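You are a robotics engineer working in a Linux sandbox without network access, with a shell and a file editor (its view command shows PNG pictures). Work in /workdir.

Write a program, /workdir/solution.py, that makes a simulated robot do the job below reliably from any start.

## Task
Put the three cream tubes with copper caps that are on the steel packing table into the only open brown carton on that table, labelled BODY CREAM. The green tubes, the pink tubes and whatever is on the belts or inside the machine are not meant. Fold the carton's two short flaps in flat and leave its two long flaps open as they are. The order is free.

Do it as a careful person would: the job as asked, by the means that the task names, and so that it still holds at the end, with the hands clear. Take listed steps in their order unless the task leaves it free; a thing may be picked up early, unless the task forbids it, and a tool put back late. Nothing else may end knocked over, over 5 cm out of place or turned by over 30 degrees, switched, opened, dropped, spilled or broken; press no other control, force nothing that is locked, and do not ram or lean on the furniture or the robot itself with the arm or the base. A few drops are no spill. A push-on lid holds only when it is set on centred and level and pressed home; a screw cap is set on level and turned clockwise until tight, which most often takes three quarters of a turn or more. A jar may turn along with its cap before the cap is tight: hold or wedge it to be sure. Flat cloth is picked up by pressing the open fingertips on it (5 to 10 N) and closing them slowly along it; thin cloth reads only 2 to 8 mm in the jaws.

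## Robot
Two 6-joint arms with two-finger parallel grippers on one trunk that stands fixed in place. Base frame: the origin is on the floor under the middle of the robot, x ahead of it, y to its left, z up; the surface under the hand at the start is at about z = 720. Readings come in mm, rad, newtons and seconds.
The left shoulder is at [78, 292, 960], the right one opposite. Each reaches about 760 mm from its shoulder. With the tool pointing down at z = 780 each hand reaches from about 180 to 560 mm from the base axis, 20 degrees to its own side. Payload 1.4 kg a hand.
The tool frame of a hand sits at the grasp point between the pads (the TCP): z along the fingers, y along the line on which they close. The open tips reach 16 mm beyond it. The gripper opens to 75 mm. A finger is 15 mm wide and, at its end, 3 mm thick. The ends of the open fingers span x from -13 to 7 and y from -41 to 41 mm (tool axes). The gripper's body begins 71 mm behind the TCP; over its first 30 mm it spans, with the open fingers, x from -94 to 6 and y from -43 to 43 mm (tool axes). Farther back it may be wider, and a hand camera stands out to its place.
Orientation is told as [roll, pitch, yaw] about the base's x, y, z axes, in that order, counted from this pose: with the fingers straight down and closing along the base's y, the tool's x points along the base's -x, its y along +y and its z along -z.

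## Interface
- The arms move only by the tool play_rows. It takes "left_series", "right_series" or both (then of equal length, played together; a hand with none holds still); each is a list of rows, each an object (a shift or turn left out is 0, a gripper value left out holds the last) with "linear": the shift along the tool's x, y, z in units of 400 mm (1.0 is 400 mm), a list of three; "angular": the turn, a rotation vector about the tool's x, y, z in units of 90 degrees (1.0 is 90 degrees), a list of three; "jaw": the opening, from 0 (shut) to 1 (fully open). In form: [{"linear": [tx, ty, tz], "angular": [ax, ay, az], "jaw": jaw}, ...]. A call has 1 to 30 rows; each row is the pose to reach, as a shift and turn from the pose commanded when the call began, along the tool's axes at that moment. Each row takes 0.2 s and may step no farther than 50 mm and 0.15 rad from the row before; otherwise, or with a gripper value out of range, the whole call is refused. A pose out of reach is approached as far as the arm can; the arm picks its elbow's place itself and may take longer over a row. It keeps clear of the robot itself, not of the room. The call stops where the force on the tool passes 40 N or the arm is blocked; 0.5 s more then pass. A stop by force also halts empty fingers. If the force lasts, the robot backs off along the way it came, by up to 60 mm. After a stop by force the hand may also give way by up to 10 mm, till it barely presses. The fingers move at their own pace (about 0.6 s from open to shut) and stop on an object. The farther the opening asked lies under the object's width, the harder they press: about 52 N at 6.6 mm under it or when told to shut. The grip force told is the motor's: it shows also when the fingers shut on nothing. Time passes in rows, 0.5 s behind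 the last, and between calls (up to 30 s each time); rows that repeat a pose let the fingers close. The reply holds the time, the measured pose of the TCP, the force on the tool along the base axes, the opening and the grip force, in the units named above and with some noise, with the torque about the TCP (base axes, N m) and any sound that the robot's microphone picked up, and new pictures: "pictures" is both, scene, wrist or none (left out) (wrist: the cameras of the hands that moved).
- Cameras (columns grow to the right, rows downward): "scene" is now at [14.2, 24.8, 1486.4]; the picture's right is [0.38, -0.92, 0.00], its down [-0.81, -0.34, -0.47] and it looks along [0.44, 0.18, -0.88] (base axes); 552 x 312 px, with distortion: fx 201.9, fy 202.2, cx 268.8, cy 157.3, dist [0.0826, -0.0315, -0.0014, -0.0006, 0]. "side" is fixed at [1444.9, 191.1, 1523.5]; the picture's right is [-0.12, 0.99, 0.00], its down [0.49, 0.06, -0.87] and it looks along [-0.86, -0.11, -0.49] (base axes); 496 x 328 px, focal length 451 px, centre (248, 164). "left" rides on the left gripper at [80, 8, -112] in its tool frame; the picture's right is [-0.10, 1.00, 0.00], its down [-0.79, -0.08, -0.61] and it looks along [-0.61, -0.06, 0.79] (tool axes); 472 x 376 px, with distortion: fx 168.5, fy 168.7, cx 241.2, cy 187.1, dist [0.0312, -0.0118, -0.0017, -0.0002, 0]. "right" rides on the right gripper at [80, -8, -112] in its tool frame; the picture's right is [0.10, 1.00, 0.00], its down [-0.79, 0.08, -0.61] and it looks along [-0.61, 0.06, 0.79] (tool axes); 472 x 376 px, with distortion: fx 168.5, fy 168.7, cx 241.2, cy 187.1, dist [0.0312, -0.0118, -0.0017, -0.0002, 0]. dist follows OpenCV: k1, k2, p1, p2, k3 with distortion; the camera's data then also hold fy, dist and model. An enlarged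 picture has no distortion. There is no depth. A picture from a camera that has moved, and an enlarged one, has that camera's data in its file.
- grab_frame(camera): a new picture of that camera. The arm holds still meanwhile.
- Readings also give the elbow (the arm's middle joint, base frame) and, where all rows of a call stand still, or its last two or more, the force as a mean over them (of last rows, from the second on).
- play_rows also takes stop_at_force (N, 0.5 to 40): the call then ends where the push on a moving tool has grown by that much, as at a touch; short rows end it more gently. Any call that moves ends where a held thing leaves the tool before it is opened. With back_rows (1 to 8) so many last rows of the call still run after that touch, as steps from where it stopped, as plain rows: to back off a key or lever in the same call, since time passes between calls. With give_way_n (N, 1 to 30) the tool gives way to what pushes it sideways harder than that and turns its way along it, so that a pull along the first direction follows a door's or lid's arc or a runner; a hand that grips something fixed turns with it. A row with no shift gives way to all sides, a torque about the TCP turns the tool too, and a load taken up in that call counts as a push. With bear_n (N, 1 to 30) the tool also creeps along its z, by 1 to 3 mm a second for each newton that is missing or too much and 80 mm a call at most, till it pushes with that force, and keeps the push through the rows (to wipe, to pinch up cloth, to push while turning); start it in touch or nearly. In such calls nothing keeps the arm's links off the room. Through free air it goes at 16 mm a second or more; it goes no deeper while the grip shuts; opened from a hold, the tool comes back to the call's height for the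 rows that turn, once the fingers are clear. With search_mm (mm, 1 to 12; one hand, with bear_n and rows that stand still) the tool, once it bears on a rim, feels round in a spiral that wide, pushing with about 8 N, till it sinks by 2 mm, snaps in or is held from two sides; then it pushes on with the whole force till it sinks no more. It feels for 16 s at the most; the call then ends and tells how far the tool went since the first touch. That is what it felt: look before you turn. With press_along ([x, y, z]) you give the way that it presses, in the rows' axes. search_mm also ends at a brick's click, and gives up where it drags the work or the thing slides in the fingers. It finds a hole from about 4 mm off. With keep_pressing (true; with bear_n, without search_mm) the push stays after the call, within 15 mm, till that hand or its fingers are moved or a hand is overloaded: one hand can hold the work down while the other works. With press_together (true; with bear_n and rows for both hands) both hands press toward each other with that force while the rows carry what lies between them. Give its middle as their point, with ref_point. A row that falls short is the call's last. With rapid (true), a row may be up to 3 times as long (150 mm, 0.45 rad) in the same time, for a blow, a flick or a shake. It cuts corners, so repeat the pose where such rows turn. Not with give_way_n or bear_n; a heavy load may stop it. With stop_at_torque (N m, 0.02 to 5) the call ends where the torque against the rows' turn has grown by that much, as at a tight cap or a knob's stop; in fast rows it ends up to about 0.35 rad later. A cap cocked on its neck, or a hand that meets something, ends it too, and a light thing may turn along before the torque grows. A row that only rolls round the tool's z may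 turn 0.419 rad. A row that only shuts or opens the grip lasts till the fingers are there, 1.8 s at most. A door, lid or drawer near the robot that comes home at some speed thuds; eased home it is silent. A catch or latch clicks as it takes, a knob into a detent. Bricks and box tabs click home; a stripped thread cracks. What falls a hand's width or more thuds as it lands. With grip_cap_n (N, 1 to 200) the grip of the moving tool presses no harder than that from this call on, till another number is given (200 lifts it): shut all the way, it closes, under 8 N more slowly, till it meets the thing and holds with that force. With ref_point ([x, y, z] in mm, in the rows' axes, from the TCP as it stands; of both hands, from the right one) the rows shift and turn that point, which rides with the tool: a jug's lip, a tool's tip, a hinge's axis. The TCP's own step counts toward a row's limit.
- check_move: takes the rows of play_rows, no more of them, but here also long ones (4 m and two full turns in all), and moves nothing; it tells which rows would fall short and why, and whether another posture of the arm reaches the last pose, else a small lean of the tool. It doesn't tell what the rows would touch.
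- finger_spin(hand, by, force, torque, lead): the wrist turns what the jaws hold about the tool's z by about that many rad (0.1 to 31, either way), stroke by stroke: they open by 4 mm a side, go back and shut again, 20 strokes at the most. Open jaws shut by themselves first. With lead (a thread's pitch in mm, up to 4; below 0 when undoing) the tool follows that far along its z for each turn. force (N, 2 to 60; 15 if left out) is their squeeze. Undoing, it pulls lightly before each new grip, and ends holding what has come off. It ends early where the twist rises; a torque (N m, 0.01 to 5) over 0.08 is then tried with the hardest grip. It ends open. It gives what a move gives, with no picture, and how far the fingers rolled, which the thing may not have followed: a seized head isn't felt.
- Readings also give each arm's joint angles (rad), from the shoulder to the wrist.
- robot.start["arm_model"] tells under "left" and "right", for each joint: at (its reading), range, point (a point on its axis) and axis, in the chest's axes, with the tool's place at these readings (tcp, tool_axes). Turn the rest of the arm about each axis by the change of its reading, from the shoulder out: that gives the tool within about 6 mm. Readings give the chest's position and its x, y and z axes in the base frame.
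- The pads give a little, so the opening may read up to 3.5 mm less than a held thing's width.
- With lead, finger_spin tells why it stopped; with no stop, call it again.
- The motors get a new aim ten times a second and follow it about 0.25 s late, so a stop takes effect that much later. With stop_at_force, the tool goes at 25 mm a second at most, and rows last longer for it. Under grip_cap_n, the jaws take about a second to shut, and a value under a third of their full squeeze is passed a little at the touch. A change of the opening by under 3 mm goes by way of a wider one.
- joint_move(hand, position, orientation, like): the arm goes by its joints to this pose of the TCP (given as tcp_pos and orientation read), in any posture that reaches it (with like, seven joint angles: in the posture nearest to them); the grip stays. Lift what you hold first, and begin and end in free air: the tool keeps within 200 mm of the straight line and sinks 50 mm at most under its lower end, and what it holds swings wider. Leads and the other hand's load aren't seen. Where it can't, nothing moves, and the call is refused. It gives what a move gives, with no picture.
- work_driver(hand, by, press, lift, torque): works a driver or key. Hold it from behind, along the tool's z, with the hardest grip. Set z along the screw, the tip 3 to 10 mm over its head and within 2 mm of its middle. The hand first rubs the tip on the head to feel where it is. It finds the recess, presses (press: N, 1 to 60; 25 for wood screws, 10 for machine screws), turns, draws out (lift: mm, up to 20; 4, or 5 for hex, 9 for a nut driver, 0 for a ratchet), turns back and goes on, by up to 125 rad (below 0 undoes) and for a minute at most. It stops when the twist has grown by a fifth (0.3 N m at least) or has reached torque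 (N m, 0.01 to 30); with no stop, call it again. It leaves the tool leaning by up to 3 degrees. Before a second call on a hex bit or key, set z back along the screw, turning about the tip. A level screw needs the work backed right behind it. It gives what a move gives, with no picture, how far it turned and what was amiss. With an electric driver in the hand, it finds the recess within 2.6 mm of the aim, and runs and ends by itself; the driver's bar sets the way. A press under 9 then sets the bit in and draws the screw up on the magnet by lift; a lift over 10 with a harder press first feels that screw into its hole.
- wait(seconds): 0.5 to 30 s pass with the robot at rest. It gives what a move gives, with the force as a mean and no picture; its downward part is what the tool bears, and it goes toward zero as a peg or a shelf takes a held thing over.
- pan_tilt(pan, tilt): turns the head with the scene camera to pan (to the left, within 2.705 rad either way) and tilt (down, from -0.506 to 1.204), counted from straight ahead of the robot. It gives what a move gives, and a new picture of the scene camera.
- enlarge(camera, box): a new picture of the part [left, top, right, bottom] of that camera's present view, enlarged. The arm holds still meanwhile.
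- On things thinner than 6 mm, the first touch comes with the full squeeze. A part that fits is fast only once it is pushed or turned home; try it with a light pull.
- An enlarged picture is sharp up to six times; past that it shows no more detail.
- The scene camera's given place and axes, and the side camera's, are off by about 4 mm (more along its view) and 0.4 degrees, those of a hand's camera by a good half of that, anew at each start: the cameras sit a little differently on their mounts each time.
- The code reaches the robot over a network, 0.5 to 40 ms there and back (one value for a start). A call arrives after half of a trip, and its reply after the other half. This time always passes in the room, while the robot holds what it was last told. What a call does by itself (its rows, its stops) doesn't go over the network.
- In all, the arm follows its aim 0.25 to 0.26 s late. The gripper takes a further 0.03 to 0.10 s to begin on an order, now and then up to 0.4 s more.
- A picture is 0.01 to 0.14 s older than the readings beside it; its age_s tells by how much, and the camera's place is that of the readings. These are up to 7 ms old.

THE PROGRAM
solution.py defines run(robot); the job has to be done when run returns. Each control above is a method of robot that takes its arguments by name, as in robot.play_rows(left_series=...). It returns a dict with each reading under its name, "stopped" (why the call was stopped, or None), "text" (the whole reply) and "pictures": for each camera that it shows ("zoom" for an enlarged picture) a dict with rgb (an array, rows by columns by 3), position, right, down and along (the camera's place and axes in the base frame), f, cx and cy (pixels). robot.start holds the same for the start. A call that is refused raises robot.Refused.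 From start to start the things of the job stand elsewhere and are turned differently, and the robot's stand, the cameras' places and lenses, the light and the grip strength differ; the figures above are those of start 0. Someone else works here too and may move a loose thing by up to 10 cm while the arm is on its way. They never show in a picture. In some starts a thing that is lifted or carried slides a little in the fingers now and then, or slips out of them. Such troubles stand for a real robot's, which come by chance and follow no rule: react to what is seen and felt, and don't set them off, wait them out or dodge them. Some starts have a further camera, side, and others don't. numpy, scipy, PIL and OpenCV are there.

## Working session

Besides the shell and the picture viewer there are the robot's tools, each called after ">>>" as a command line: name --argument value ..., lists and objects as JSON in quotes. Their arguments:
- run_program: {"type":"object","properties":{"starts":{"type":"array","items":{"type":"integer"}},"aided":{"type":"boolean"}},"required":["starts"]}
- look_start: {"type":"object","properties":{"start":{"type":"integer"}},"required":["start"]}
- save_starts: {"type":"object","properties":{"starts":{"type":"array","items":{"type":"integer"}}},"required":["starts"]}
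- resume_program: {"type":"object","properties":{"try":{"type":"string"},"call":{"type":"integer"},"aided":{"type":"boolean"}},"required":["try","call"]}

Start 0 reads:
clock: 0.0
left_tcp_pos: [283.5, 174.5, 1024.7]
left_orientation: [-0.007, 0.002, -0.002]
left_wrist_force: [0.7, 0.4, -0.3]
left_wrist_torque: [0.0, 0.0, -0.05]
left_opening: 74.8
left_grip_force: 0.1
left_joint angles: [0.435, 0.099, 0.0, 1.543, 1.497, 1.564, 0.433]
left_elbow: [102.4, 281.5, 1221.6]
right_tcp_pos: [262.3, -76.7, 1024.6]
right_orientation: [-0.003, -0.004, 0.003]
right_wrist_force: [-0.8, -0.8, -0.3]
right_wrist_torque: [-0.01, -0.01, -0.02]
right_opening: 74.8
right_grip_force: 0.0
right_joint angles: [0.74, 0.25, 0.0, 1.365, 1.527, 1.576, 0.737]
right_elbow: [123.4, -243.1, 1216.4]
chest position: [0.2, 0.1, 959.9]
chest axes: [[1.0, -0.0002, 0.0], [0.0002, 1.0, 0.0], [0.0, 0.0, 1.0]]
head pan, tilt: [0.391, 1.079]
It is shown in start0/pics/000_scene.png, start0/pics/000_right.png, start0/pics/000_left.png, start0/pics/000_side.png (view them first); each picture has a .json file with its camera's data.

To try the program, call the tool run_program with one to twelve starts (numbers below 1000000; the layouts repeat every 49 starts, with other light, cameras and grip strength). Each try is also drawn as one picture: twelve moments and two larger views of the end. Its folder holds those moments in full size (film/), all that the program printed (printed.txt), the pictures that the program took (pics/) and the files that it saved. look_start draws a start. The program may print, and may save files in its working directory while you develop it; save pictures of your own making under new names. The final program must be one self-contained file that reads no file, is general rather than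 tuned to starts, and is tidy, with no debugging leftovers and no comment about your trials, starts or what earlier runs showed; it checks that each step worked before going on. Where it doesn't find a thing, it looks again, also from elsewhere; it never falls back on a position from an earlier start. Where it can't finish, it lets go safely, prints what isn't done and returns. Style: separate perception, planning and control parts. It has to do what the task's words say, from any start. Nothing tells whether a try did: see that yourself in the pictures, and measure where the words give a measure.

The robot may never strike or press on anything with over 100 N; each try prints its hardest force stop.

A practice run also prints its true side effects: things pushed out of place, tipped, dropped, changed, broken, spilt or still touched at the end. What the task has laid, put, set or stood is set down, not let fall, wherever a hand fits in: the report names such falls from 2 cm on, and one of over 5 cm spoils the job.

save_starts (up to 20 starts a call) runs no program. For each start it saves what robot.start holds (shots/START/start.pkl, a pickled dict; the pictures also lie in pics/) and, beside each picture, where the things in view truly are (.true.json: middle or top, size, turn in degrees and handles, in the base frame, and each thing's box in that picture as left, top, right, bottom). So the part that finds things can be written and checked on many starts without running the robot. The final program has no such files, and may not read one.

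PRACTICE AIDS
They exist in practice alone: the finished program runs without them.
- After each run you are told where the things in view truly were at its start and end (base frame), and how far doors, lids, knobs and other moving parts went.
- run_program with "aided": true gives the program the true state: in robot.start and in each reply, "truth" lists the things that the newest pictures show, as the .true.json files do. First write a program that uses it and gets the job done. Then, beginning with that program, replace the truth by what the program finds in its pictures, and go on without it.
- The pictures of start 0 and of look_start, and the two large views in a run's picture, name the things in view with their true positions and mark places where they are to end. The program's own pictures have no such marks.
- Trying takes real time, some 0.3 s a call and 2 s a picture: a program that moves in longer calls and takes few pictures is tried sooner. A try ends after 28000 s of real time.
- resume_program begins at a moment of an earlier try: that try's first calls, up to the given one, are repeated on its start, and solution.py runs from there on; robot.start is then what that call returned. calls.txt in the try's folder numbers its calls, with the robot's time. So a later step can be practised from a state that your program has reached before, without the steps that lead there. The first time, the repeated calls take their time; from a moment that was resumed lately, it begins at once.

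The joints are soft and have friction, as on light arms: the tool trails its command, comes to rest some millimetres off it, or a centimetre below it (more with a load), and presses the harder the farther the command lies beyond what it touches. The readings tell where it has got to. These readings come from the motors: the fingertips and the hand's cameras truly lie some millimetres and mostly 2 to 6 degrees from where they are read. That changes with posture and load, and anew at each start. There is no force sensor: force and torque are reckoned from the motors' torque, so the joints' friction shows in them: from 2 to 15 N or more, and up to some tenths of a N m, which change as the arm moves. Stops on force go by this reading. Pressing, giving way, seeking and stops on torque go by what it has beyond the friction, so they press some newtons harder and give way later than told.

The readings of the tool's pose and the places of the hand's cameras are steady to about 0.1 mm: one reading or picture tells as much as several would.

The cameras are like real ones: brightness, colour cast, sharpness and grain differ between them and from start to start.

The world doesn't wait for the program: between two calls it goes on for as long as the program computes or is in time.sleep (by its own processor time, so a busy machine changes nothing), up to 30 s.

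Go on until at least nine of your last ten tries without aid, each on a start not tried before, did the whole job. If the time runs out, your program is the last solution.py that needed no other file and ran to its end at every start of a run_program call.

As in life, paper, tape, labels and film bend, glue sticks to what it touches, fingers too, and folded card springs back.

```bash
cd /workdir; ls -laR . | head -50; for f in start0/pics/*.json; do echo $f; cat $f; echo; done; nproc; free -g; python3 -V
```

```text
.:
total 16
drwxr-xr-x  4 agent agent 4096 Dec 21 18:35 .
drwxr-xr-x 22 root  root  4096 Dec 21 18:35 ..
drwxr-xr-x  2 agent agent 4096 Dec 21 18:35 pics
drwxr-xr-x  3 agent agent 4096 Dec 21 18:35 start0

./pics:
total 8
drwxr-xr-x 2 agent agent 4096 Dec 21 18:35 .
drwxr-xr-x 4 agent agent 4096 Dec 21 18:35 ..

./start0:
total 12
drwxr-xr-x 3 agent agent 4096 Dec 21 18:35 .
drwxr-xr-x 4 agent agent 4096 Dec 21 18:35 ..
drwxr-xr-x 2 agent agent 4096 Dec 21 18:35 pics

./start0/pics:
total 1008
drwxr-xr-x 2 agent agent   4096 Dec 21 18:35 .
drwxr-xr-x 3 agent agent   4096 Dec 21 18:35 ..
-rw-r--r-- 1 agent agent    273 Jan  1  1970 000_left.json
-rw-r--r-- 1 agent agent 257979 Jan  1  1970 000_left.png
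-rw-r--r-- 1 agent agent    277 Jan  1  1970 000_right.json
-rw-r--r-- 1 agent agent 242471 Jan  1  1970 000_right.png
-rw-r--r-- 1 agent agent    273 Jan  1  1970 000_scene.json
-rw-r--r-- 1 agent agent 258946 Jan  1  1970 000_scene.png
-rw-r--r-- 1 agent agent    196 Jan  1  1970 000_side.json
-rw-r--r-- 1 agent agent 238611 Jan  1  1970 000_side.png
start0/pics/000_left.json
{"position": [202.8, 183.1, 1136.3], "right": [0.1, 0.995, -0.0076], "down": [0.7879, -0.0745, 0.6114], "along": [0.6077, -0.067, -0.7913], "f": 168.5, "cx": 241.2, "cy": 187.1, "fy": 168.7, "dist": [0.0312, -0.0118, -0.0017, -0.0002, 0], "model": "radial", "age_s": 0.038}
start0/pics/000_right.json
{"position": [182.2, -85.3, 1135.6], "right": [-0.1002, 0.9949, -0.0042], "down": [0.7839, 0.0814, 0.6155], "along": [0.6128, 0.0583, -0.7881], "f": 168.5, "cx": 241.2, "cy": 187.1, "fy": 168.7, "dist": [0.0312, -0.0118, -0.0017, -0.0002, 0], "model": "radial", "age_s": 0.027}
start0/pics/000_scene.json
{"position": [14.2, 24.8, 1486.4], "right": [0.3809, -0.9246, 0.0], "down": [-0.815, -0.3357, -0.4723], "along": [0.4367, 0.1799, -0.8814], "f": 201.9, "cx": 268.8, "cy": 157.3, "fy": 202.2, "dist": [0.0826, -0.0315, -0.0014, -0.0006, 0], "model": "radial", "age_s": 0.024}
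start0/pics/000_side.json
{"position": [1444.9, 191.1, 1523.5], "right": [-0.125, 0.9922, 0.0], "down": [0.4893, 0.0617, -0.8699], "along": [-0.8631, -0.1088, -0.4932], "f": 450.6, "cx": 248.0, "cy": 164.0, "age_s": 0.096}
2
               total        used        free      shared  buff/cache   available
Mem:               3           0           3           0           0           3
Swap:              0           0           0
Python 3.13.15
```

View /workdir/start0/pics/000_scene.png

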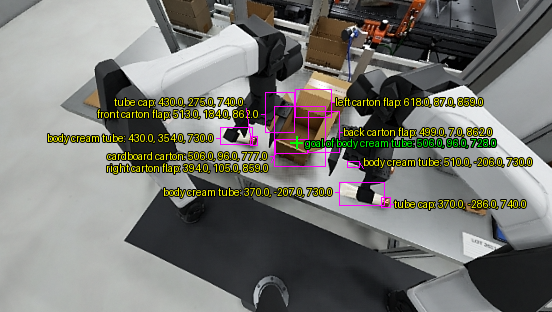

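View /workdir/start0/pics/000_right.png

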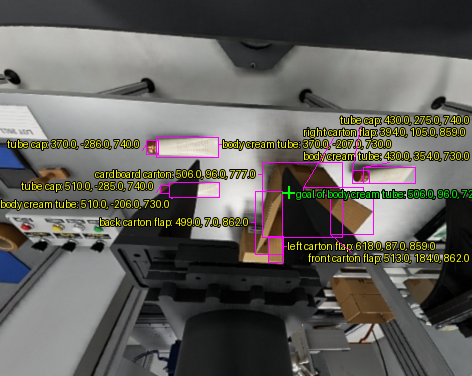

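View /workdir/start0/pics/000_left.png

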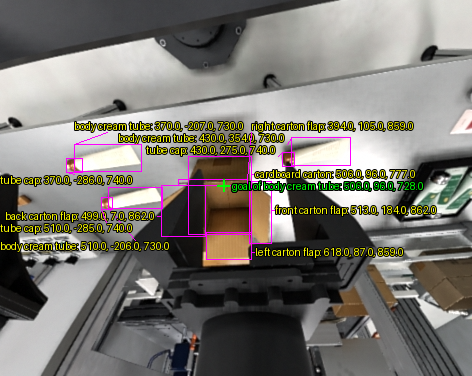

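View /workdir/start0/pics/000_side.png

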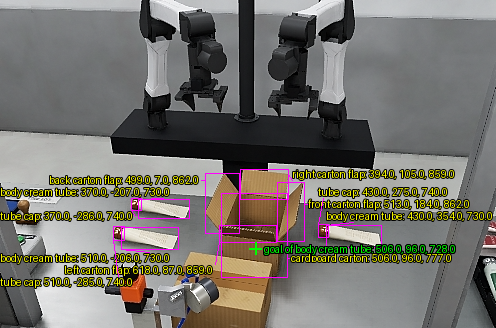

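>>> save_starts --starts '[0,1,2,3,4,5,6,7,8,9,10,11,12,13,14,15,16,17,18,19]'

```text
shots/0: start.pkl, pics/000_scene.true.json, pics/000_right.true.json, pics/000_left.true.json, pics/000_side.true.json
shots/1: start.pkl, pics/000_scene.true.json, pics/000_right.true.json, pics/000_left.true.json, pics/000_side.true.json
shots/2: start.pkl, pics/000_scene.true.json, pics/000_right.true.json, pics/000_left.true.json, pics/000_side.true.json
shots/3: start.pkl, pics/000_scene.true.json, pics/000_right.true.json, pics/000_left.true.json, pics/000_side.true.json
shots/4: start.pkl, pics/000_scene.true.json, pics/000_right.true.json, pics/000_left.true.json, pics/000_side.true.json
shots/5: start.pkl, pics/000_scene.true.json, pics/000_right.true.json, pics/000_left.true.json, pics/000_side.true.json
shots/6: start.pkl, pics/000_scene.true.json, pics/000_right.true.json, pics/000_left.true.json, pics/000_side.true.json
shots/7: start.pkl, pics/000_scene.true.json, pics/000_right.true.json, pics/000_left.true.json, pics/000_side.true.json
shots/8: start.pkl, pics/000_scene.true.json, pics/000_right.true.json, pics/000_left.true.json, pics/000_side.true.json
shots/9: start.pkl, pics/000_scene.true.json, pics/000_right.true.json, pics/000_left.true.json, pics/000_side.true.json
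shots/10: start.pkl, pics/000_scene.true.json, pics/000_right.true.json, pics/000_left.true.json, pics/000_side.true.json
shots/11: start.pkl, pics/000_scene.true.json, pics/000_right.true.json, pics/000_left.true.json, pics/000_side.true.json
shots/12: start.pkl, pics/000_scene.true.json, pics/000_right.true.json, pics/000_left.true.json, pics/000_side.true.json
shots/13: start.pkl, pics/000_scene.true.json, pics/000_right.true.json, pics/000_left.true.json, pics/000_side.true.json
shots/14: start.pkl, pics/000_scene.true.json, pics/000_right.true.json, pics/000_left.true.json, pics/000_side.true.json
shots/15: start.pkl, pics/000_scene.true.json, pics/000_right.true.json, pics/000_left.true.json, pics/000_side.true.json
shots/16: start.pkl, pics/000_scene.true.json, pics/000_right.true.json, pics/000_left.true.json, pics/000_side.true.json
shots/17: start.pkl, pics/000_scene.true.json, pics/000_right.true.json, pics/000_left.true.json, pics/000_side.true.json
shots/18: start.pkl, pics/000_scene.true.json, pics/000_right.true.json, pics/000_left.true.json, pics/000_side.true.json
shots/19: start.pkl, pics/000_scene.true.json, pics/000_right.true.json, pics/000_left.true.json, pics/000_side.true.json
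```

>>> save_starts --starts '[20,21,22,23,24,25,26,27,28,29,30,31,32,33,34,35,36,37,38,39]'

```text
shots/20: start.pkl, pics/000_scene.true.json, pics/000_right.true.json, pics/000_left.true.json, pics/000_side.true.json
shots/21: start.pkl, pics/000_scene.true.json, pics/000_right.true.json, pics/000_left.true.json, pics/000_side.true.json
shots/22: start.pkl, pics/000_scene.true.json, pics/000_right.true.json, pics/000_left.true.json, pics/000_side.true.json
shots/23: start.pkl, pics/000_scene.true.json, pics/000_right.true.json, pics/000_left.true.json, pics/000_side.true.json
shots/24: start.pkl, pics/000_scene.true.json, pics/000_right.true.json, pics/000_left.true.json, pics/000_side.true.json
shots/25: start.pkl, pics/000_scene.true.json, pics/000_right.true.json, pics/000_left.true.json, pics/000_side.true.json
shots/26: start.pkl, pics/000_scene.true.json, pics/000_right.true.json, pics/000_left.true.json, pics/000_side.true.json
shots/27: start.pkl, pics/000_scene.true.json, pics/000_right.true.json, pics/000_left.true.json, pics/000_side.true.json
shots/28: start.pkl, pics/000_scene.true.json, pics/000_right.true.json, pics/000_left.true.json, pics/000_side.true.json
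shots/29: start.pkl, pics/000_scene.true.json, pics/000_right.true.json, pics/000_left.true.json, pics/000_side.true.json
shots/30: start.pkl, pics/000_scene.true.json, pics/000_right.true.json, pics/000_left.true.json, pics/000_side.true.json
shots/31: start.pkl, pics/000_scene.true.json, pics/000_right.true.json, pics/000_left.true.json, pics/000_side.true.json
start 32: the simulator could not run this start; take another
shots/33: start.pkl, pics/000_scene.true.json, pics/000_right.true.json, pics/000_left.true.json, pics/000_side.true.json
shots/34: start.pkl, pics/000_scene.true.json, pics/000_right.true.json, pics/000_left.true.json, pics/000_side.true.json
shots/35: start.pkl, pics/000_scene.true.json, pics/000_right.true.json, pics/000_left.true.json, pics/000_side.true.json
shots/36: start.pkl, pics/000_scene.true.json, pics/000_right.true.json, pics/000_left.true.json, pics/000_side.true.json
shots/37: start.pkl, pics/000_scene.true.json, pics/000_right.true.json, pics/000_left.true.json, pics/000_side.true.json
shots/38: start.pkl, pics/000_scene.true.json, pics/000_right.true.json, pics/000_left.true.json, pics/000_side.true.json
shots/39: start.pkl, pics/000_scene.true.json, pics/000_right.true.json, pics/000_left.true.json, pics/000_side.true.json
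```

>>> save_starts --starts '[40,41,42,43,44,45,46,47,48]'

```text
shots/40: start.pkl, pics/000_scene.true.json, pics/000_right.true.json, pics/000_left.true.json, pics/000_side.true.json
shots/41: start.pkl, pics/000_scene.true.json, pics/000_right.true.json, pics/000_left.true.json, pics/000_side.true.json
shots/42: start.pkl, pics/000_scene.true.json, pics/000_right.true.json, pics/000_left.true.json, pics/000_side.true.json
shots/43: start.pkl, pics/000_scene.true.json, pics/000_right.true.json, pics/000_left.true.json, pics/000_side.true.json
shots/44: start.pkl, pics/000_scene.true.json, pics/000_right.true.json, pics/000_left.true.json, pics/000_side.true.json
shots/45: start.pkl, pics/000_scene.true.json, pics/000_right.true.json, pics/000_left.true.json, pics/000_side.true.json
shots/46: start.pkl, pics/000_scene.true.json, pics/000_right.true.json, pics/000_left.true.json, pics/000_side.true.json
shots/47: start.pkl, pics/000_scene.true.json, pics/000_right.true.json, pics/000_left.true.json, pics/000_side.true.json
shots/48: start.pkl, pics/000_scene.true.json, pics/000_right.true.json, pics/000_left.true.json, pics/000_side.true.json
```

```bash
cd /workdir; ls -R shots/0; cat shots/0/pics/000_side.true.json; echo; python3 -c "
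import pickle
d=pickle.load(open('shots/0/start.pkl','rb'))
for k,v in d.items():
    if k=='pictures':
        for c,p in v.items():
            print(c,{a:(b if a!='rgb' else b.shape) for a,b in p.items()})
    else: print(k,':',v)
"
```

```text
shots/0:
pics
start.pkl

shots/0/pics:
000_left.json
000_left.png
000_left.true.json
000_right.json
000_right.png
000_right.true.json
000_scene.json
000_scene.png
000_scene.true.json
000_side.json
000_side.png
000_side.true.json
{"time_s": 0.0, "things": [{"name": "body cream tube", "centre": [430.0, 354.0, 730.0], "size": [56.0, 37.0, 157.0], "yaw": 0.0, "tilt": 83, "foot_top_z": [703.0, 758.0], "box": [326, 225, 381, 247]}, {"name": "cardboard carton", "centre": [506.0, 96.0, 777.0], "size": [190.0, 142.0, 113.0], "yaw": 175.0, "tilt": 0, "foot_top_z": [720.0, 833.0], "box": [221, 193, 287, 277]}, {"name": "body cream tube", "centre": [370.0, -207.0, 730.0], "size": [56.0, 37.0, 157.0], "yaw": 0.0, "tilt": 83, "foot_top_z": [703.0, 758.0], "box": [138, 199, 189, 218]}, {"name": "body cream tube", "centre": [510.0, -206.0, 730.0], "size": [56.0, 37.0, 157.0], "yaw": 0.0, "tilt": 83, "foot_top_z": [703.0, 758.0], "box": [121, 227, 178, 249]}, {"name": "left carton flap", "centre": [618.0, 87.0, 859.0], "handles": [[631.0, 86.0, 877.0]], "moves": "turns", "axis": [-0.08, -1.0, 0.0], "pivot": [599.0, 89.0, 831.0], "now": -35.0, "shut_open": [90.0, 0.0], "box": [219, 225, 276, 242]}, {"name": "right carton flap", "centre": [394.0, 105.0, 859.0], "handles": [[381.0, 106.0, 877.0]], "moves": "turns", "axis": [0.08, 1.0, 0.0], "pivot": [413.0, 103.0, 831.0], "now": -35.0, "shut_open": [90.0, 0.0], "box": [240, 169, 288, 199]}, {"name": "front carton flap", "centre": [513.0, 184.0, 862.0], "handles": [[514.0, 197.0, 880.0]], "moves":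 "turns", "axis": [1.0, -0.08, 0.0], "pivot": [511.0, 165.0, 835.0], "now": -35.0, "shut_open": [90.0, 0.0], "box": [277, 182, 304, 241]}, {"name": "back carton flap", "centre": [499.0, 7.0, 862.0], "handles": [[498.0, -5.0, 880.0]], "moves": "turns", "axis": [-1.0, 0.08, 0.0], "pivot": [501.0, 27.0, 835.0], "now": -35.0, "shut_open": [90.0, 0.0], "box": [205, 173, 239, 233]}, {"name": "tube cap", "centre": [430.0, 275.0, 740.0], "size": [34.0, 34.0, 22.0], "yaw": 0.0, "tilt": 83, "foot_top_z": [722.0, 758.0], "box": [318, 224, 328, 237]}, {"name": "tube cap", "centre": [370.0, -286.0, 740.0], "size": [34.0, 34.0, 22.0], "yaw": 0.0, "tilt": 83, "foot_top_z": [722.0, 758.0], "box": [131, 198, 141, 210]}, {"name": "tube cap", "centre": [510.0, -285.0, 740.0], "size": [34.0, 34.0, 22.0], "yaw": 0.0, "tilt": 83, "foot_top_z": [722.0, 758.0], "box": [113, 226, 124, 240]}]}
stopped : None
text : clock: 0.0
left_tcp_pos: [283.5, 174.5, 1024.7]
left_orientation: [-0.007, 0.002, -0.002]
left_wrist_force: [0.7, 0.4, -0.3]
left_wrist_torque: [0.0, 0.0, -0.05]
left_opening: 74.8
left_grip_force: 0.1
left_joint angles: [0.435, 0.099, 0.0, 1.543, 1.497, 1.564, 0.433]
left_elbow: [102.4, 281.5, 1221.6]
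right_tcp_pos: [262.3, -76.7, 1024.6]
right_orientation: [-0.003, -0.004, 0.003]
right_wrist_force: [-0.8, -0.8, -0.3]
right_wrist_torque: [-0.01, -0.01, -0.02]
right_opening: 74.8
right_grip_force: 0.0
right_joint angles: [0.74, 0.25, 0.0, 1.365, 1.527, 1.576, 0.737]
right_elbow: [123.4, -243.1, 1216.4]
chest position: [0.2, 0.1, 959.9]
chest axes: [[1.0, -0.0002, 0.0], [0.0002, 1.0, 0.0], [0.0, 0.0, 1.0]]
head pan, tilt: [0.391, 1.079]
clock : 0.0
left_tcp_pos : [283.5, 174.5, 1024.7]
left_orientation : [-0.007, 0.002, -0.002]
left_wrist_force : [0.7, 0.4, -0.3]
left_wrist_torque : [0.0, 0.0, -0.05]
left_opening : 74.8
left_grip_force : 0.1
left_joint angles : [0.435, 0.099, 0.0, 1.543, 1.497, 1.564, 0.433]
left_elbow : [102.4, 281.5, 1221.6]
right_tcp_pos : [262.3, -76.7, 1024.6]
right_orientation : [-0.003, -0.004, 0.003]
right_wrist_force : [-0.8, -0.8, -0.3]
right_wrist_torque : [-0.01, -0.01, -0.02]
right_opening : 74.8
right_grip_force : 0.0
right_joint angles : [0.74, 0.25, 0.0, 1.365, 1.527, 1.576, 0.737]
right_elbow : [123.4, -243.1, 1216.4]
chest position : [0.2, 0.1, 959.9]
chest axes : [[1.0, -0.0002, 0.0], [0.0002, 1.0, 0.0], [0.0, 0.0, 1.0]]
head pan, tilt : [0.391, 1.079]
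scene {'position': array([  14.2,   24.8, 1486.4]), 'right': array([ 0.3809, -0.9246,  0.    ]), 'down': array([-0.815 , -0.3357, -0.4723]), 'along': array([ 0.4367,  0.1799, -0.8814]), 'f': 201.9, 'cx': 268.8, 'cy': 157.3, 'fy': 202.2, 'dist': array([ 0.0826, -0.0315, -0.0014, -0.0006,  0.    ]), 'model': 'radial', 'age_s': 0.024, 'rgb': (312, 552, 3)}
right {'position': array([ 182.2,  -85.3, 1135.6]), 'right': array([-0.1002,  0.9949, -0.0042]), 'down': array([0.7839, 0.0814, 0.6155]), 'along': array([ 0.6128,  0.0583, -0.7881]), 'f': 168.5, 'cx': 241.2, 'cy': 187.1, 'fy': 168.7, 'dist': array([ 0.0312, -0.0118, -0.0017, -0.0002,  0.    ]), 'model': 'radial', 'age_s': 0.027, 'rgb': (376, 472, 3)}
left {'position': array([ 202.8,  183.1, 1136.3]), 'right': array([ 0.1   ,  0.995 , -0.0076]), 'down': array([ 0.7879, -0.0745,  0.6114]), 'along': array([ 0.6077, -0.067 , -0.7913]), 'f': 168.5, 'cx': 241.2, 'cy': 187.1, 'fy': 168.7, 'dist': array([ 0.0312, -0.0118, -0.0017, -0.0002,  0.    ]), 'model': 'radial', 'age_s': 0.038, 'rgb': (376, 472, 3)}
side {'position': array([1444.9,  191.1, 1523.5]), 'right': array([-0.125 ,  0.9922,  0.    ]), 'down': array([ 0.4893,  0.0617, -0.8699]), 'along': array([-0.8631, -0.1088, -0.4932]), 'f': 450.6, 'cx': 248.0, 'cy': 164.0, 'age_s': 0.096, 'rgb': (328, 496, 3)}
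arm_model : {'left': {'at': [0.43529, 0.10036, 0.0, 1.54217, 1.49767, 1.56329, 0.43337], 'range': [[-2.58309, 3.01942], [-1.53589, 2.05949], [0.0, 0.0], [0.03491, 3.05433], [-1.53589, 1.53589], [0.03491, 3.10669], [-2.05949, 2.05949]], 'point': [[60.0, 300.0, -40.9], [78.1, 291.5, 0.0], [78.1, 291.5, 0.0], [102.1, 280.4, 262.7], [327.6, 175.5, 304.9], [363.5, 158.9, 231.0], [327.6, 175.3, 195.6]], 'axis': [[0.0, 0.0, -1.0], [0.4217, 0.9067, 0.0], [0.0, 0.0, 0.0], [0.4217, 0.9067, 0.0], [0.4217, 0.9067, 0.0], [0.9067, -0.4217, 0.0013], [0.002, 0.0073, 1.0]], 'slides': [False, False, False, False, False, False, False], 'tcp': [283.4, 174.4, 64.7], 'tool_axes': [[-1.0, 0.0019, 0.002], [0.0019, 1.0, -0.0073], [-0.002, -0.0073, -1.0]]}, 'right': {'at': [0.73967, 0.24906, 0.0, 1.36502, 1.52681, 1.57638, 0.73635], 'range': [[-2.58309, 3.01942], [-1.53589, 2.05949], [0.0, 0.0], [0.03491, 3.05433], [-1.53589, 1.53589], [0.03491, 3.10669], [-2.05949, 2.05949]], 'point': [[60.0, -300.0, -40.9], [74.8, -286.5, 0.0], [74.8, -286.5, 0.0], [122.8, -242.7, 255.9], [305.6, -75.9, 305.2], [334.8, -49.3, 231.3], [305.8, -76.0, 195.9]], 'axis': [[0.0, 0.0, 1.0], [-0.674, 0.7387, 0.0], [0.0, 0.0, 0.0], [-0.674, 0.7387, 0.0], [-0.674, 0.7387, 0.0], [-0.7387, -0.674, -0.0007], [0.0043, -0.0036, -1.0]], 'slides': [False, False, False, False, False, False, False], 'tcp': [262.3, -76.7, 64.7], 'tool_axes': [[-1.0, -0.0033, -0.0043], [-0.0033, 1.0, -0.0036], [0.0043, -0.0036, -1.0]]}}
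```

```bash
cd /workdir; cat > util.py <<'EOF'
import pickle, json, glob, os, numpy as np, cv2
def load(s):
    return pickle.load(open(f'/workdir/shots/{s}/start.pkl','rb'))
def truth(s):
    out={}
    L=[]
    for f in glob.glob(f'/workdir/shots/{s}/pics/*.true.json'):
        for t in json.load(open(f))['things']:
            key=(t['name'],tuple(t['centre']))
            if key not in out: out[key]=t
    return list(out.values())
def starts():
    return sorted(int(x) for x in os.listdir('/workdir/shots') if os.path.exists(f'/workdir/shots/{x}/start.pkl'))
def save(name,rgb,scale=1):
    if scale!=1: rgb=cv2.resize(rgb,None,fx=scale,fy=scale,interpolation=cv2.INTER_CUBIC)
    cv2.imwrite(name,rgb[...,::-1])
EOF
python3 -c "
from util import *
for s in starts():
    d=load(s); T=truth(s)
    c=[t for t in T if 'cardboard' in t['name']]
    print(s,list(d['pictures']),d['head pan, tilt'],d['left_tcp_pos'],d['right_tcp_pos'])
    for t in sorted(T,key=lambda t:t['name']):
        if 'flap' in t['name']: print('     ',t['name'],t['pivot'],t['now'],end=';')
        elif 'cap' in t['name']: print(' cap',t['centre'],end='')
        else: print('   ',t['name'],t['centre'],t['size'],t['yaw'],t['tilt'])
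    print()
" | head -150
```

```text
0 ['scene', 'right', 'left', 'side'] [0.391, 1.079] [283.5, 174.5, 1024.7] [262.3, -76.7, 1024.6]
      back carton flap [501.0, 27.0, 835.0] -35.0;    body cream tube [430.0, 354.0, 730.0] [56.0, 37.0, 157.0] 0.0 83
    body cream tube [370.0, -207.0, 730.0] [56.0, 37.0, 157.0] 0.0 83
    body cream tube [510.0, -206.0, 730.0] [56.0, 37.0, 157.0] 0.0 83
    cardboard carton [506.0, 96.0, 777.0] [190.0, 142.0, 113.0] 175.0 0
      front carton flap [511.0, 165.0, 835.0] -35.0;      left carton flap [599.0, 89.0, 831.0] -35.0;      right carton flap [413.0, 103.0, 831.0] -35.0; cap [430.0, 275.0, 740.0] cap [370.0, -286.0, 740.0] cap [510.0, -285.0, 740.0]
1 ['scene', 'right', 'left', 'side'] [-0.099, 1.026] [235.7, 487.5, 1023.1] [255.9, -96.7, 1024.7]
      back carton flap [524.0, 121.0, 835.0] -35.0;    body cream tube [430.0, 354.0, 730.0] [56.0, 37.0, 157.0] 0.0 83
    body cream tube [370.0, -207.0, 730.0] [56.0, 37.0, 157.0] 0.0 83
    body cream tube [510.0, -206.0, 730.0] [56.0, 37.0, 157.0] 0.0 83
    cardboard carton [457.0, 103.0, 777.0] [190.0, 142.0, 113.0] -75.0 0
    foot balm tube [340.0, 756.0, 730.0] [56.0, 37.0, 157.0] 178.0 83
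    foot balm tube [410.0, 754.0, 730.0] [56.0, 37.0, 157.0] -6.0 83
      front carton flap [390.0, 84.0, 835.0] -35.0;      left carton flap [432.0, 193.0, 831.0] -35.0;      right carton flap [482.0, 13.0, 831.0] -35.0; cap [338.0, 677.0, 740.0] cap [370.0, -286.0, 740.0] cap [430.0, 275.0, 740.0] cap [510.0, -285.0, 740.0] cap [538.0, 679.0, 755.0]
2 ['scene', 'right', 'left', 'side'] [0.033, 1.065] [222.5, 497.1, 1023.9] [397.6, -299.7, 884.5]
      back carton flap [438.0, 49.0, 835.0] -35.0;Traceback (most recent call last):
  File "<string>", line 10, in <module>
    else: print('   ',t['name'],t['centre'],t['size'],t['yaw'],t['tilt'])
                                            ~^^^^^^^^
KeyError: 'size'
```

```bash
cd /workdir; python3 -c "
from util import *
names={}
for s in starts():
    d=load(s); T=truth(s)
    c=[t for t in T if 'cardboard' in t['name']]
    print(s,'side' in d['pictures'],d['head pan, tilt'],np.round(d['left_tcp_pos']),np.round(d['right_tcp_pos']),np.round(d['left_orientation'],1),np.round(d['right_orientation'],1))
    print('    carton',[(t['centre'],t['yaw'],t['size']) for t in c],'tubes',sorted([(t['centre'][:2],t['yaw']) for t in T if t['name']=='body cream tube']), set(t['now'] for t in T if 'flap' in t['name']))
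    for t in T: names.setdefault(t['name'],[]).append((s,t))
for n,v in names.items(): print(n,len(v),v[0])
"
```

```text
0 True [0.391, 1.079] [ 284.  174. 1025.] [ 262.  -77. 1025.] [-0.  0. -0.] [-0. -0.  0.]
    carton [([506.0, 96.0, 777.0], 175.0, [190.0, 142.0, 113.0])] tubes [([370.0, -207.0], 0.0), ([430.0, 354.0], 0.0), ([510.0, -206.0], 0.0)] {-35.0}
1 True [-0.099, 1.026] [ 236.  488. 1023.] [ 256.  -97. 1025.] [0. 0. 0.] [ 0. -0.  0.]
    carton [([457.0, 103.0, 777.0], -75.0, [190.0, 142.0, 113.0])] tubes [([370.0, -207.0], 0.0), ([430.0, 354.0], 0.0), ([510.0, -206.0], 0.0)] {-35.0}
2 True [0.033, 1.065] [ 222.  497. 1024.] [ 398. -300.  884.] [0. 0. 0.] [-0. -0.  0.]
    carton [([413.0, 114.0, 777.0], -159.0, [190.0, 142.0, 113.0])] tubes [([370.0, -156.0], 0.0), ([430.0, 404.0], 0.0), ([510.0, -156.0], 0.0)] {-35.0}
3 True [0.087, 0.939] [ 227.  497. 1023.] [ 398. -300.  885.] [0. 0. 0.] [-0. -0. -0.]
    carton [([367.0, 122.0, 777.0], -23.0, [190.0, 142.0, 113.0])] tubes [([370.0, -206.0], 0.0), ([430.0, 354.0], 0.0), ([510.0, -206.0], 0.0)] {-35.0}
4 True [0.316, 1.044] [ 257.  468. 1023.] [ 262.  -79. 1025.] [0. 0. 0.] [ 0. -0.  0.]
    carton [([423.0, 54.0, 777.0], -134.0, [190.0, 142.0, 113.0])] tubes [([370.0, -257.0], 0.0), ([430.0, 304.0], 0.0), ([510.0, -256.0], 0.0)] {-35.0}
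5 True [0.028, 0.92] [ 254.   97. 1025.] [ 256.  -96. 1025.] [-0.  0. -0.] [ 0. -0.  0.]
    carton [([524.0, 27.0, 777.0], -84.0, [190.0, 142.0, 113.0])] tubes [([420.0, -207.0], 0.0), ([480.0, 354.0], 0.0), ([560.0, -206.0], 0.0)] {-35.0}
6 True [0.143, 0.806] [ 271.  450. 1023.] [ 252. -106. 1025.] [ 0. -0.  0.] [ 0. -0.  0.]
    carton [([531.0, -6.0, 777.0], 7.0, [190.0, 142.0, 113.0])] tubes [([520.0, -257.0], 0.0), ([580.0, 304.0], 0.0), ([660.0, -256.0], 0.0)] {-35.0}
7 True [0.25, 1.065] [ 264.  459. 1023.] [ 258.  -94. 1025.] [0. 0. 0.] [ 0. -0.  0.]
    carton [([538.0, 25.0, 777.0], 66.0, [190.0, 142.0, 113.0])] tubes [([420.0, -257.0], 0.0), ([480.0, 304.0], 0.0), ([560.0, -256.0], 0.0)] {-35.0}
8 True [-0.007, 0.981] [ 241.  486. 1023.] [ 261.  -83. 1024.] [0. 0. 0.] [ 0. -0.  0.]
    carton [([428.0, 108.0, 777.0], 167.0, [190.0, 142.0, 113.0])] tubes [([320.0, -256.0], 0.0), ([380.0, 304.0], 0.0), ([460.0, -256.0], 0.0)] {-35.0}
9 True [0.375, 0.979] [ 235.  488. 1024.] [ 266.  -77. 1024.] [ 0. -0.  0.] [ 0. -0.  0.]
    carton [([460.0, 109.0, 777.0], -88.0, [190.0, 142.0, 113.0])] tubes [([370.0, -207.0], 0.0), ([430.0, 354.0], 0.0), ([510.0, -206.0], 0.0)] {-35.0}
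10 True [-0.147, 0.949] [ 226.  498. 1024.] [ 397. -300.  884.] [0. 0. 0.] [-0.  0.  0.]
    carton [([406.0, 138.0, 777.0], -178.0, [190.0, 142.0, 113.0])] tubes [([420.0, -206.0], 0.0), ([480.0, 354.0], 0.0), ([560.0, -206.0], 0.0)] {-35.0}
11 True [-0.155, 0.881] [ 256.  472. 1023.] [ 299. -146. 1025.] [0. 0. 0.] [0. 0. 0.]
    carton [([474.0, 62.0, 777.0], 143.0, [190.0, 142.0, 113.0])] tubes [([320.0, -256.0], 0.0), ([380.0, 304.0], 0.0), ([460.0, -256.0], 0.0)] {-35.0}
12 True [0.321, 0.962] [ 325.  279. 1025.] [ 399. -303.  885.] [ 0. -0.  0.] [-0. -0.  0.]
    carton [([409.0, 136.0, 777.0], -104.0, [190.0, 142.0, 113.0])] tubes [([370.0, -206.0], 0.0), ([430.0, 354.0], 0.0), ([510.0, -206.0], 0.0)] {-35.0}
13 True [0.199, 0.988] [ 282.  275. 1024.] [ 398. -301.  885.] [-0.  0.  0.] [ 0. -0.  0.]
    carton [([401.0, 175.0, 777.0], 85.0, [190.0, 142.0, 113.0])] tubes [([370.0, -156.0], 0.0), ([430.0, 404.0], 0.0), ([510.0, -156.0], 0.0)] {-35.0}
14 True [0.234, 1.173] [ 231.  493. 1024.] [ 400. -299.  884.] [0. 0. 0.] [ 0. -0.  0.]
    carton [([414.0, 112.0, 777.0], 134.0, [190.0, 142.0, 113.0])] tubes [([320.0, -206.0], 0.0), ([380.0, 354.0], 0.0), ([460.0, -206.0], 0.0)] {-35.0}
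15 True [0.183, 1.037] [ 218.  505. 1023.] [ 398. -300.  884.] [0. 0. 0.] [-0. -0.  0.]
    carton [([496.0, 160.0, 777.0], 29.0, [190.0, 142.0, 113.0])] tubes [([370.0, -156.0], 0.0), ([430.0, 404.0], 0.0), ([510.0, -156.0], 0.0)] {-35.0}
16 True [0.066, 0.922] [ 298.  148. 1025.] [ 264.  -74. 1025.] [-0.  0. -0.] [-0. -0.  0.]
    carton [([529.0, 83.0, 777.0], 88.0, [190.0, 142.0, 113.0])] tubes [([370.0, -257.0], 0.0), ([430.0, 304.0], 0.0), ([510.0, -256.0], 0.0)] {-35.0}
17 True [-0.161, 0.852] [ 233.  494. 1024.] [ 259.  -89. 1025.] [0. 0. 0.] [-0. -0.  0.]
    carton [([470.0, 125.0, 777.0], 160.0, [190.0, 142.0, 113.0])] tubes [([420.0, -207.0], 0.0), ([480.0, 354.0], 0.0), ([560.0, -206.0], 0.0)] {-35.0}
18 True [0.117, 0.922] [ 255.   92. 1025.] [ 296. -154. 1025.] [-0.  0. -0.] [-0. -0.  0.]
    carton [([475.0, 9.0, 777.0], -95.0, [190.0, 142.0, 113.0])] tubes [([370.0, -257.0], 0.0), ([430.0, 304.0], 0.0), ([510.0, -256.0], 0.0)] {-35.0}
19 True [0.346, 1.021] [ 310.  241. 1025.] [ 396. -301.  885.] [-0.  0.  0.] [0. 0. 0.]
    carton [([492.0, 144.0, 777.0], -16.0, [190.0, 142.0, 113.0])] tubes [([420.0, -156.0], 0.0), ([480.0, 404.0], 0.0), ([560.0, -156.0], 0.0)] {-35.0}
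20 True [0.337, 1.201] [ 253.  101. 1025.] [ 294. -155. 1025.] [-0.  0. -0.] [0. 0. 0.]
    carton [([440.0, 23.0, 777.0], -2.0, [190.0, 142.0, 113.0])] tubes [([320.0, -206.0], 0.0), ([380.0, 354.0], 0.0), ([460.0, -206.0], 0.0)] {-35.0}
21 True [0.108, 1.056] [ 237.  489. 1025.] [ 398. -301.  885.] [0. 0. 0.] [-0. -0.  0.]
    carton [([450.0, 108.0, 777.0], 136.0, [190.0, 142.0, 113.0])] tubes [([370.0, -206.0], 0.0), ([430.0, 354.0], 0.0), ([510.0, -206.0], 0.0)] {-35.0}
22 True [0.227, 1.089] [ 263.  465. 1023.] [ 299. -149. 1025.] [0. 0. 0.] [-0. -0.  0.]
    carton [([518.0, 14.0, 777.0], -101.0, [190.0, 142.0, 113.0])] tubes [([420.0, -207.0], 0.0), ([480.0, 354.0], 0.0), ([560.0, -206.0], 0.0)] {-35.0}
23 True [0.096, 1.096] [ 321.  230. 1026.] [ 397. -300.  885.] [-0. -0. -0.] [0. 0. 0.]
    carton [([453.0, 95.0, 777.0], 3.0, [190.0, 142.0, 113.0])] tubes [([420.0, -156.0], 0.0), ([480.0, 404.0], 0.0), ([560.0, -156.0], 0.0)] {-35.0}
24 True [-0.246, 1.028] [ 269.  454. 1020.] [ 290. -163. 1025.] [0. 0. 0.] [ 0. -0.  0.]
    carton [([560.0, 2.0, 777.0], 44.0, [190.0, 142.0, 113.0])] tubes [([520.0, -257.0], 0.0), ([580.0, 304.0], 0.0), ([660.0, -256.0], 0.0)] {-35.0}
25 True [0.187, 1.182] [ 295.  158. 1025.] [ 264.  -74. 1025.] [ 0. -0. -0.] [ 0. -0.  0.]
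    carton [([366.0, 50.0, 777.0], -107.0, [190.0, 142.0, 113.0])] tubes [([370.0, -207.0], 0.0), ([430.0, 354.0], 0.0), ([510.0, -206.0], 0.0)] {-35.0}
26 True [-0.108, 1.007] [ 248.  481. 1024.] [ 266.  -65. 1024.] [0. 0. 0.] [ 0. -0.  0.]
    carton [([435.0, 91.0, 777.0], -102.0, [190.0, 142.0, 113.0])] tubes [([420.0, -257.0], 0.0), ([480.0, 304.0], 0.0), ([560.0, -256.0], 0.0)] {-35.0}
27 True [0.377, 1.042] [ 298.  151. 1025.] [ 253. -104. 1024.] [-0. -0.  0.] [-0. -0.  0.]
    carton [([397.0, 60.0, 777.0], -48.0, [190.0, 142.0, 113.0])] tubes [([370.0, -207.0], 0.0), ([430.0, 354.0], 0.0), ([510.0, -206.0], 0.0)] {-35.0}
28 True [0.206, 1.131] [ 242.  480. 1024.] [ 257.  -93. 1025.] [0. 0. 0.] [-0. -0.  0.]
    carton [([484.0, 66.0, 777.0], -54.0, [190.0, 142.0, 113.0])] tubes [([420.0, -156.0], 0.0), ([480.0, 404.0], 0.0), ([560.0, -156.0], 0.0)] {-35.0}
29 True [-0.04, 1.079] [ 230.  491. 1024.] [ 398. -302.  884.] [0. 0. 0.] [-0. -0.  0.]
    carton [([485.0, 126.0, 777.0], 60.0, [190.0, 142.0, 113.0])] tubes [([370.0, -206.0], 0.0), ([430.0, 354.0], 0.0), ([510.0, -206.0], 0.0)] {-35.0}
30 True [0.26, 0.86] [ 265.  459. 1022.] [ 257.  -92. 1025.] [0. 0. 0.] [ 0. -0.  0.]
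    carton [([490.0, 23.0, 777.0], -100.0, [190.0, 142.0, 113.0])] tubes [([520.0, -257.0], 0.0), ([580.0, 304.0], 0.0), ([660.0, -256.0], 0.0)] {-35.0}
31 True [-0.049, 0.923] [ 260.   87. 1025.] [ 261.  -84. 1025.] [ 0. -0. -0.] [ 0. -0.  0.]
    carton [([371.0, 34.0, 777.0], 78.0, [190.0, 142.0, 113.0])] tubes [([370.0, -257.0], 0.0), ([430.0, 304.0], 0.0), ([510.0, -256.0], 0.0)] {-35.0}
33 True [0.152, 1.121] [ 228.  494. 1026.] [ 396. -300.  884.] [ 0. -0.  0.] [-0.  0.  0.]
    carton [([444.0, 111.0, 777.0], 78.0, [190.0, 142.0, 113.0])] tubes [([420.0, -156.0], 0.0), ([480.0, 404.0], 0.0), ([560.0, -156.0], 0.0)] {-35.0}
34 True [0.124, 1.002] [ 301.  142. 1025.] [ 253. -105. 1025.] [-0.  0.  0.] [-0. -0.  0.]
    carton [([450.0, 78.0, 777.0], 16.0, [190.0, 142.0, 113.0])] tubes [([370.0, -207.0], 0.0), ([430.0, 354.0], 0.0), ([510.0, -206.0], 0.0)] {-35.0}
35 True [0.195, 1.002] [ 297.  258. 1025.] [ 399. -300.  885.] [-0.  0. -0.] [-0. -0.  0.]
    carton [([341.0, 130.0, 777.0], -177.0, [190.0, 142.0, 113.0])] tubes [([370.0, -206.0], 0.0), ([430.0, 354.0], 0.0), ([510.0, -206.0], 0.0)] {-35.0}
36 True [0.466, 1.201] [ 257.   94. 1024.] [ 299. -149. 1025.] [ 0. -0. -0.] [ 0. -0.  0.]
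    carton [([468.0, 34.0, 777.0], -40.0, [190.0, 142.0, 113.0])] tubes [([320.0, -206.0], 0.0), ([380.0, 354.0], 0.0), ([460.0, -206.0], 0.0)] {-35.0}
37 True [0.25, 1.028] [ 295.  158. 1025.] [ 253. -100. 1026.] [ 0. -0. -0.] [0. 0. 0.]
    carton [([428.0, 99.0, 777.0], 91.0, [190.0, 142.0, 113.0])] tubes [([370.0, -257.0], 0.0), ([430.0, 304.0], 0.0), ([510.0, -256.0], 0.0)] {-35.0}
38 True [-0.164, 1.126] [ 253.  471. 1024.] [ 261.  -84. 1025.] [0. 0. 0.] [-0. -0.  0.]
    carton [([430.0, 65.0, 777.0], -8.0, [190.0, 142.0, 113.0])] tubes [([320.0, -256.0], 0.0), ([380.0, 304.0], 0.0), ([460.0, -256.0], 0.0)] {-35.0}
39 True [0.01, 0.915] [ 242.  487. 1022.] [ 257.  -96. 1025.] [0. 0. 0.] [ 0. -0.  0.]
    carton [([518.0, 103.0, 777.0], 146.0, [190.0, 142.0, 113.0])] tubes [([420.0, -206.0], 0.0), ([480.0, 354.0], 0.0), ([560.0, -206.0], 0.0)] {-35.0}
40 True [0.18, 0.948] [ 259.   80. 1026.] [ 292. -163. 1025.] [-0.  0. -0.] [-0. -0.  0.]
    carton [([480.0, -17.0, 777.0], -179.0, [190.0, 142.0, 113.0])] tubes [([320.0, -256.0], 0.0), ([380.0, 304.0], 0.0), ([460.0, -256.0], 0.0)] {-35.0}
41 True [0.438, 0.972] [ 289.  164. 1025.] [ 262.  -77. 1025.] [-0.  0. -0.] [ 0. -0.  0.]
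    carton [([469.0, 79.0, 777.0], -116.0, [190.0, 142.0, 113.0])] tubes [([320.0, -156.0], 0.0), ([380.0, 404.0], 0.0), ([460.0, -156.0], 0.0)] {-35.0}
42 True [0.213, 0.904] [ 296.  151. 1025.] [ 247. -113. 1025.] [-0.  0. -0.] [0. 0. 0.]
    carton [([425.0, 16.0, 777.0], -101.0, [190.0, 142.0, 113.0])] tubes [([320.0, -206.0], 0.0), ([380.0, 354.0], 0.0), ([460.0, -206.0], 0.0)] {-35.0}
43 True [0.009, 0.969] [ 246.  482. 1023.] [ 262.  -74. 1026.] [0. 0. 0.] [0. 0. 0.]
    carton [([429.0, 72.0, 777.0], 175.0, [190.0, 142.0, 113.0])] tubes [([320.0, -206.0], 0.0), ([380.0, 354.0], 0.0), ([460.0, -206.0], 0.0)] {-35.0}
44 True [0.044, 1.091] [ 258.  463. 1024.] [ 259.  -89. 1024.] [0. 0. 0.] [-0. -0.  0.]
    carton [([475.0, 45.0, 777.0], 47.0, [190.0, 142.0, 113.0])] tubes [([320.0, -256.0], 0.0), ([380.0, 304.0], 0.0), ([460.0, -256.0], 0.0)] {-35.0}
45 True [0.394, 0.862] [ 237.  488. 1023.] [ 398. -300.  885.] [0. 0. 0.] [-0. -0.  0.]
    carton [([475.0, 86.0, 777.0], -179.0, [190.0, 142.0, 113.0])] tubes [([420.0, -156.0], 0.0), ([480.0, 404.0], 0.0), ([560.0, -156.0], 0.0)] {-35.0}
46 True [0.237, 1.138] [ 243.  483. 1024.] [ 255.  -97. 1024.] [ 0. -0.  0.] [-0. -0.  0.]
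    carton [([442.0, 81.0, 777.0], -138.0, [190.0, 142.0, 113.0])] tubes [([420.0, -207.0], 0.0), ([480.0, 354.0], 0.0), ([560.0, -206.0], 0.0)] {-35.0}
47 True [-0.065, 0.965] [ 264.   73. 1025.] [ 284. -174. 1025.] [ 0. -0. -0.] [0. 0. 0.]
    carton [([461.0, -15.0, 777.0], 64.0, [190.0, 142.0, 113.0])] tubes [([420.0, -257.0], 0.0), ([480.0, 304.0], 0.0), ([560.0, -256.0], 0.0)] {-35.0}
48 True [-0.258, 1.063] [ 261.  462. 1022.] [ 252. -107. 1024.] [0. 0. 0.] [ 0. -0.  0.]
    carton [([532.0, 39.0, 777.0], 8.0, [190.0, 142.0, 113.0])] tubes [([520.0, -257.0], 0.0), ([580.0, 304.0], 0.0), ([660.0, -256.0], 0.0)] {-35.0}
body cream tube 144 (0, {'name': 'body cream tube', 'centre': [430.0, 354.0, 730.0], 'size': [56.0, 37.0, 157.0], 'yaw': 0.0, 'tilt': 83, 'foot_top_z': [703.0, 758.0], 'box': [326, 225, 381, 247]})
cardboard carton 48 (0, {'name': 'cardboard carton', 'centre': [506.0, 96.0, 777.0], 'size': [190.0, 142.0, 113.0], 'yaw': 175.0, 'tilt': 0, 'foot_top_z': [720.0, 833.0], 'box': [221, 193, 287, 277]})
left carton flap 48 (0, {'name': 'left carton flap', 'centre': [618.0, 87.0, 859.0], 'handles': [[631.0, 86.0, 877.0]], 'moves': 'turns', 'axis': [-0.08, -1.0, 0.0], 'pivot': [599.0, 89.0, 831.0], 'now': -35.0, 'shut_open': [90.0, 0.0], 'box': [219, 225, 276, 242]})
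right carton flap 48 (0, {'name': 'right carton flap', 'centre': [394.0, 105.0, 859.0], 'handles': [[381.0, 106.0, 877.0]], 'moves': 'turns', 'axis': [0.08, 1.0, 0.0], 'pivot': [413.0, 103.0, 831.0], 'now': -35.0, 'shut_open': [90.0, 0.0], 'box': [240, 169, 288, 199]})
front carton flap 43 (0, {'name': 'front carton flap', 'centre': [513.0, 184.0, 862.0], 'handles': [[514.0, 197.0, 880.0]], 'moves': 'turns', 'axis': [1.0, -0.08, 0.0], 'pivot': [511.0, 165.0, 835.0], 'now': -35.0, 'shut_open': [90.0, 0.0], 'box': [277, 182, 304, 241]})
back carton flap 47 (0, {'name': 'back carton flap', 'centre': [499.0, 7.0, 862.0], 'handles': [[498.0, -5.0, 880.0]], 'moves': 'turns', 'axis': [-1.0, 0.08, 0.0], 'pivot': [501.0, 27.0, 835.0], 'now': -35.0, 'shut_open': [90.0, 0.0], 'box': [205, 173, 239, 233]})
tube cap 154 (0, {'name': 'tube cap', 'centre': [430.0, 275.0, 740.0], 'size': [34.0, 34.0, 22.0], 'yaw': 0.0, 'tilt': 83, 'foot_top_z': [722.0, 758.0], 'box': [318, 224, 328, 237]})
foot balm tube 33 (1, {'name': 'foot balm tube', 'centre': [340.0, 756.0, 730.0], 'size': [56.0, 37.0, 157.0], 'yaw': 178.0, 'tilt': 83, 'foot_top_z': [703.0, 758.0], 'box': [435, 147, 477, 161]})
rubber stamp 14 (2, {'name': 'rubber stamp', 'centre': [470.0, -530.0, 759.0], 'size': [62.0, 32.0, 78.0], 'yaw': -85.0, 'tilt': 0, 'foot_top_z': [720.0, 798.0], 'handles': [[470.0, -530.0, 781.0]]})
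carton belt button 11 (2, {'name': 'carton belt button', 'centre': [630.0, -445.0, 791.0], 'handles': [[630.0, -445.0, 796.0]], 'moves': 'slides', 'axis': [0.0, 0.0, -1.0], 'now': -0.0, 'shut_open': [0.0, 4.0]})
lot card 14 (2, {'name': 'lot card', 'centre': [335.0, -560.0, 721.0], 'size': [127.0, 76.0, 2.0], 'yaw': -90.0, 'tilt': 0, 'foot_top_z': [720.0, 722.0]})
tray belt button 10 (2, {'name': 'tray belt button', 'centre': [630.0, -505.0, 791.0], 'handles': [[630.0, -505.0, 796.0]], 'moves': 'slides', 'axis': [0.0, 0.0, -1.0], 'now': -0.0, 'shut_open': [0.0, 4.0]})
tube belt button 8 (2, {'name': 'tube belt button', 'centre': [630.0, -565.0, 791.0], 'handles': [[630.0, -565.0, 796.0]], 'moves': 'slides', 'axis': [0.0, 0.0, -1.0], 'now': -0.0, 'shut_open': [0.0, 4.0]})
belt speed switch 8 (2, {'name': 'belt speed switch', 'centre': [711.0, -475.0, 800.0], 'handles': [[711.0, -475.0, 805.0]], 'moves': 'turns', 'axis': [0.0, 0.0, -1.0], 'pivot': [711.0, -475.0, 789.0], 'now': -40.0, 'shut_open': [-40.0, 40.0]})
ink pad 6 (10, {'name': 'ink pad', 'centre': [510.0, -695.0, 728.0], 'size': [110.0, 144.0, 16.0], 'yaw': -90.0, 'tilt': 0, 'foot_top_z': [720.0, 736.0]})
hand cream tube 3 (11, {'name': 'hand cream tube', 'centre': [568.0, 629.0, 753.0], 'size': [56.0, 37.0, 157.0], 'yaw': 90.0, 'tilt': 89, 'foot_top_z': [733.0, 773.0]})
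```

```bash
cd /workdir; mkdir -p v; python3 -c "
from util import *
for s in [0,1,6,24]:
    d=load(s)
    ims=[]
    for c in ['scene','side','left','right']:
        im=d['pictures'][c]['rgb']
        pad=np.zeros((376,552,3),np.uint8); pad[:im.shape[0],:im.shape[1]]=im
        ims.append(pad)
    m=np.vstack([np.hstack(ims[:2]),np.hstack(ims[2:])])
    save(f'v/s{s}.png',m,1.6)
"
```

```text
(no output)
```

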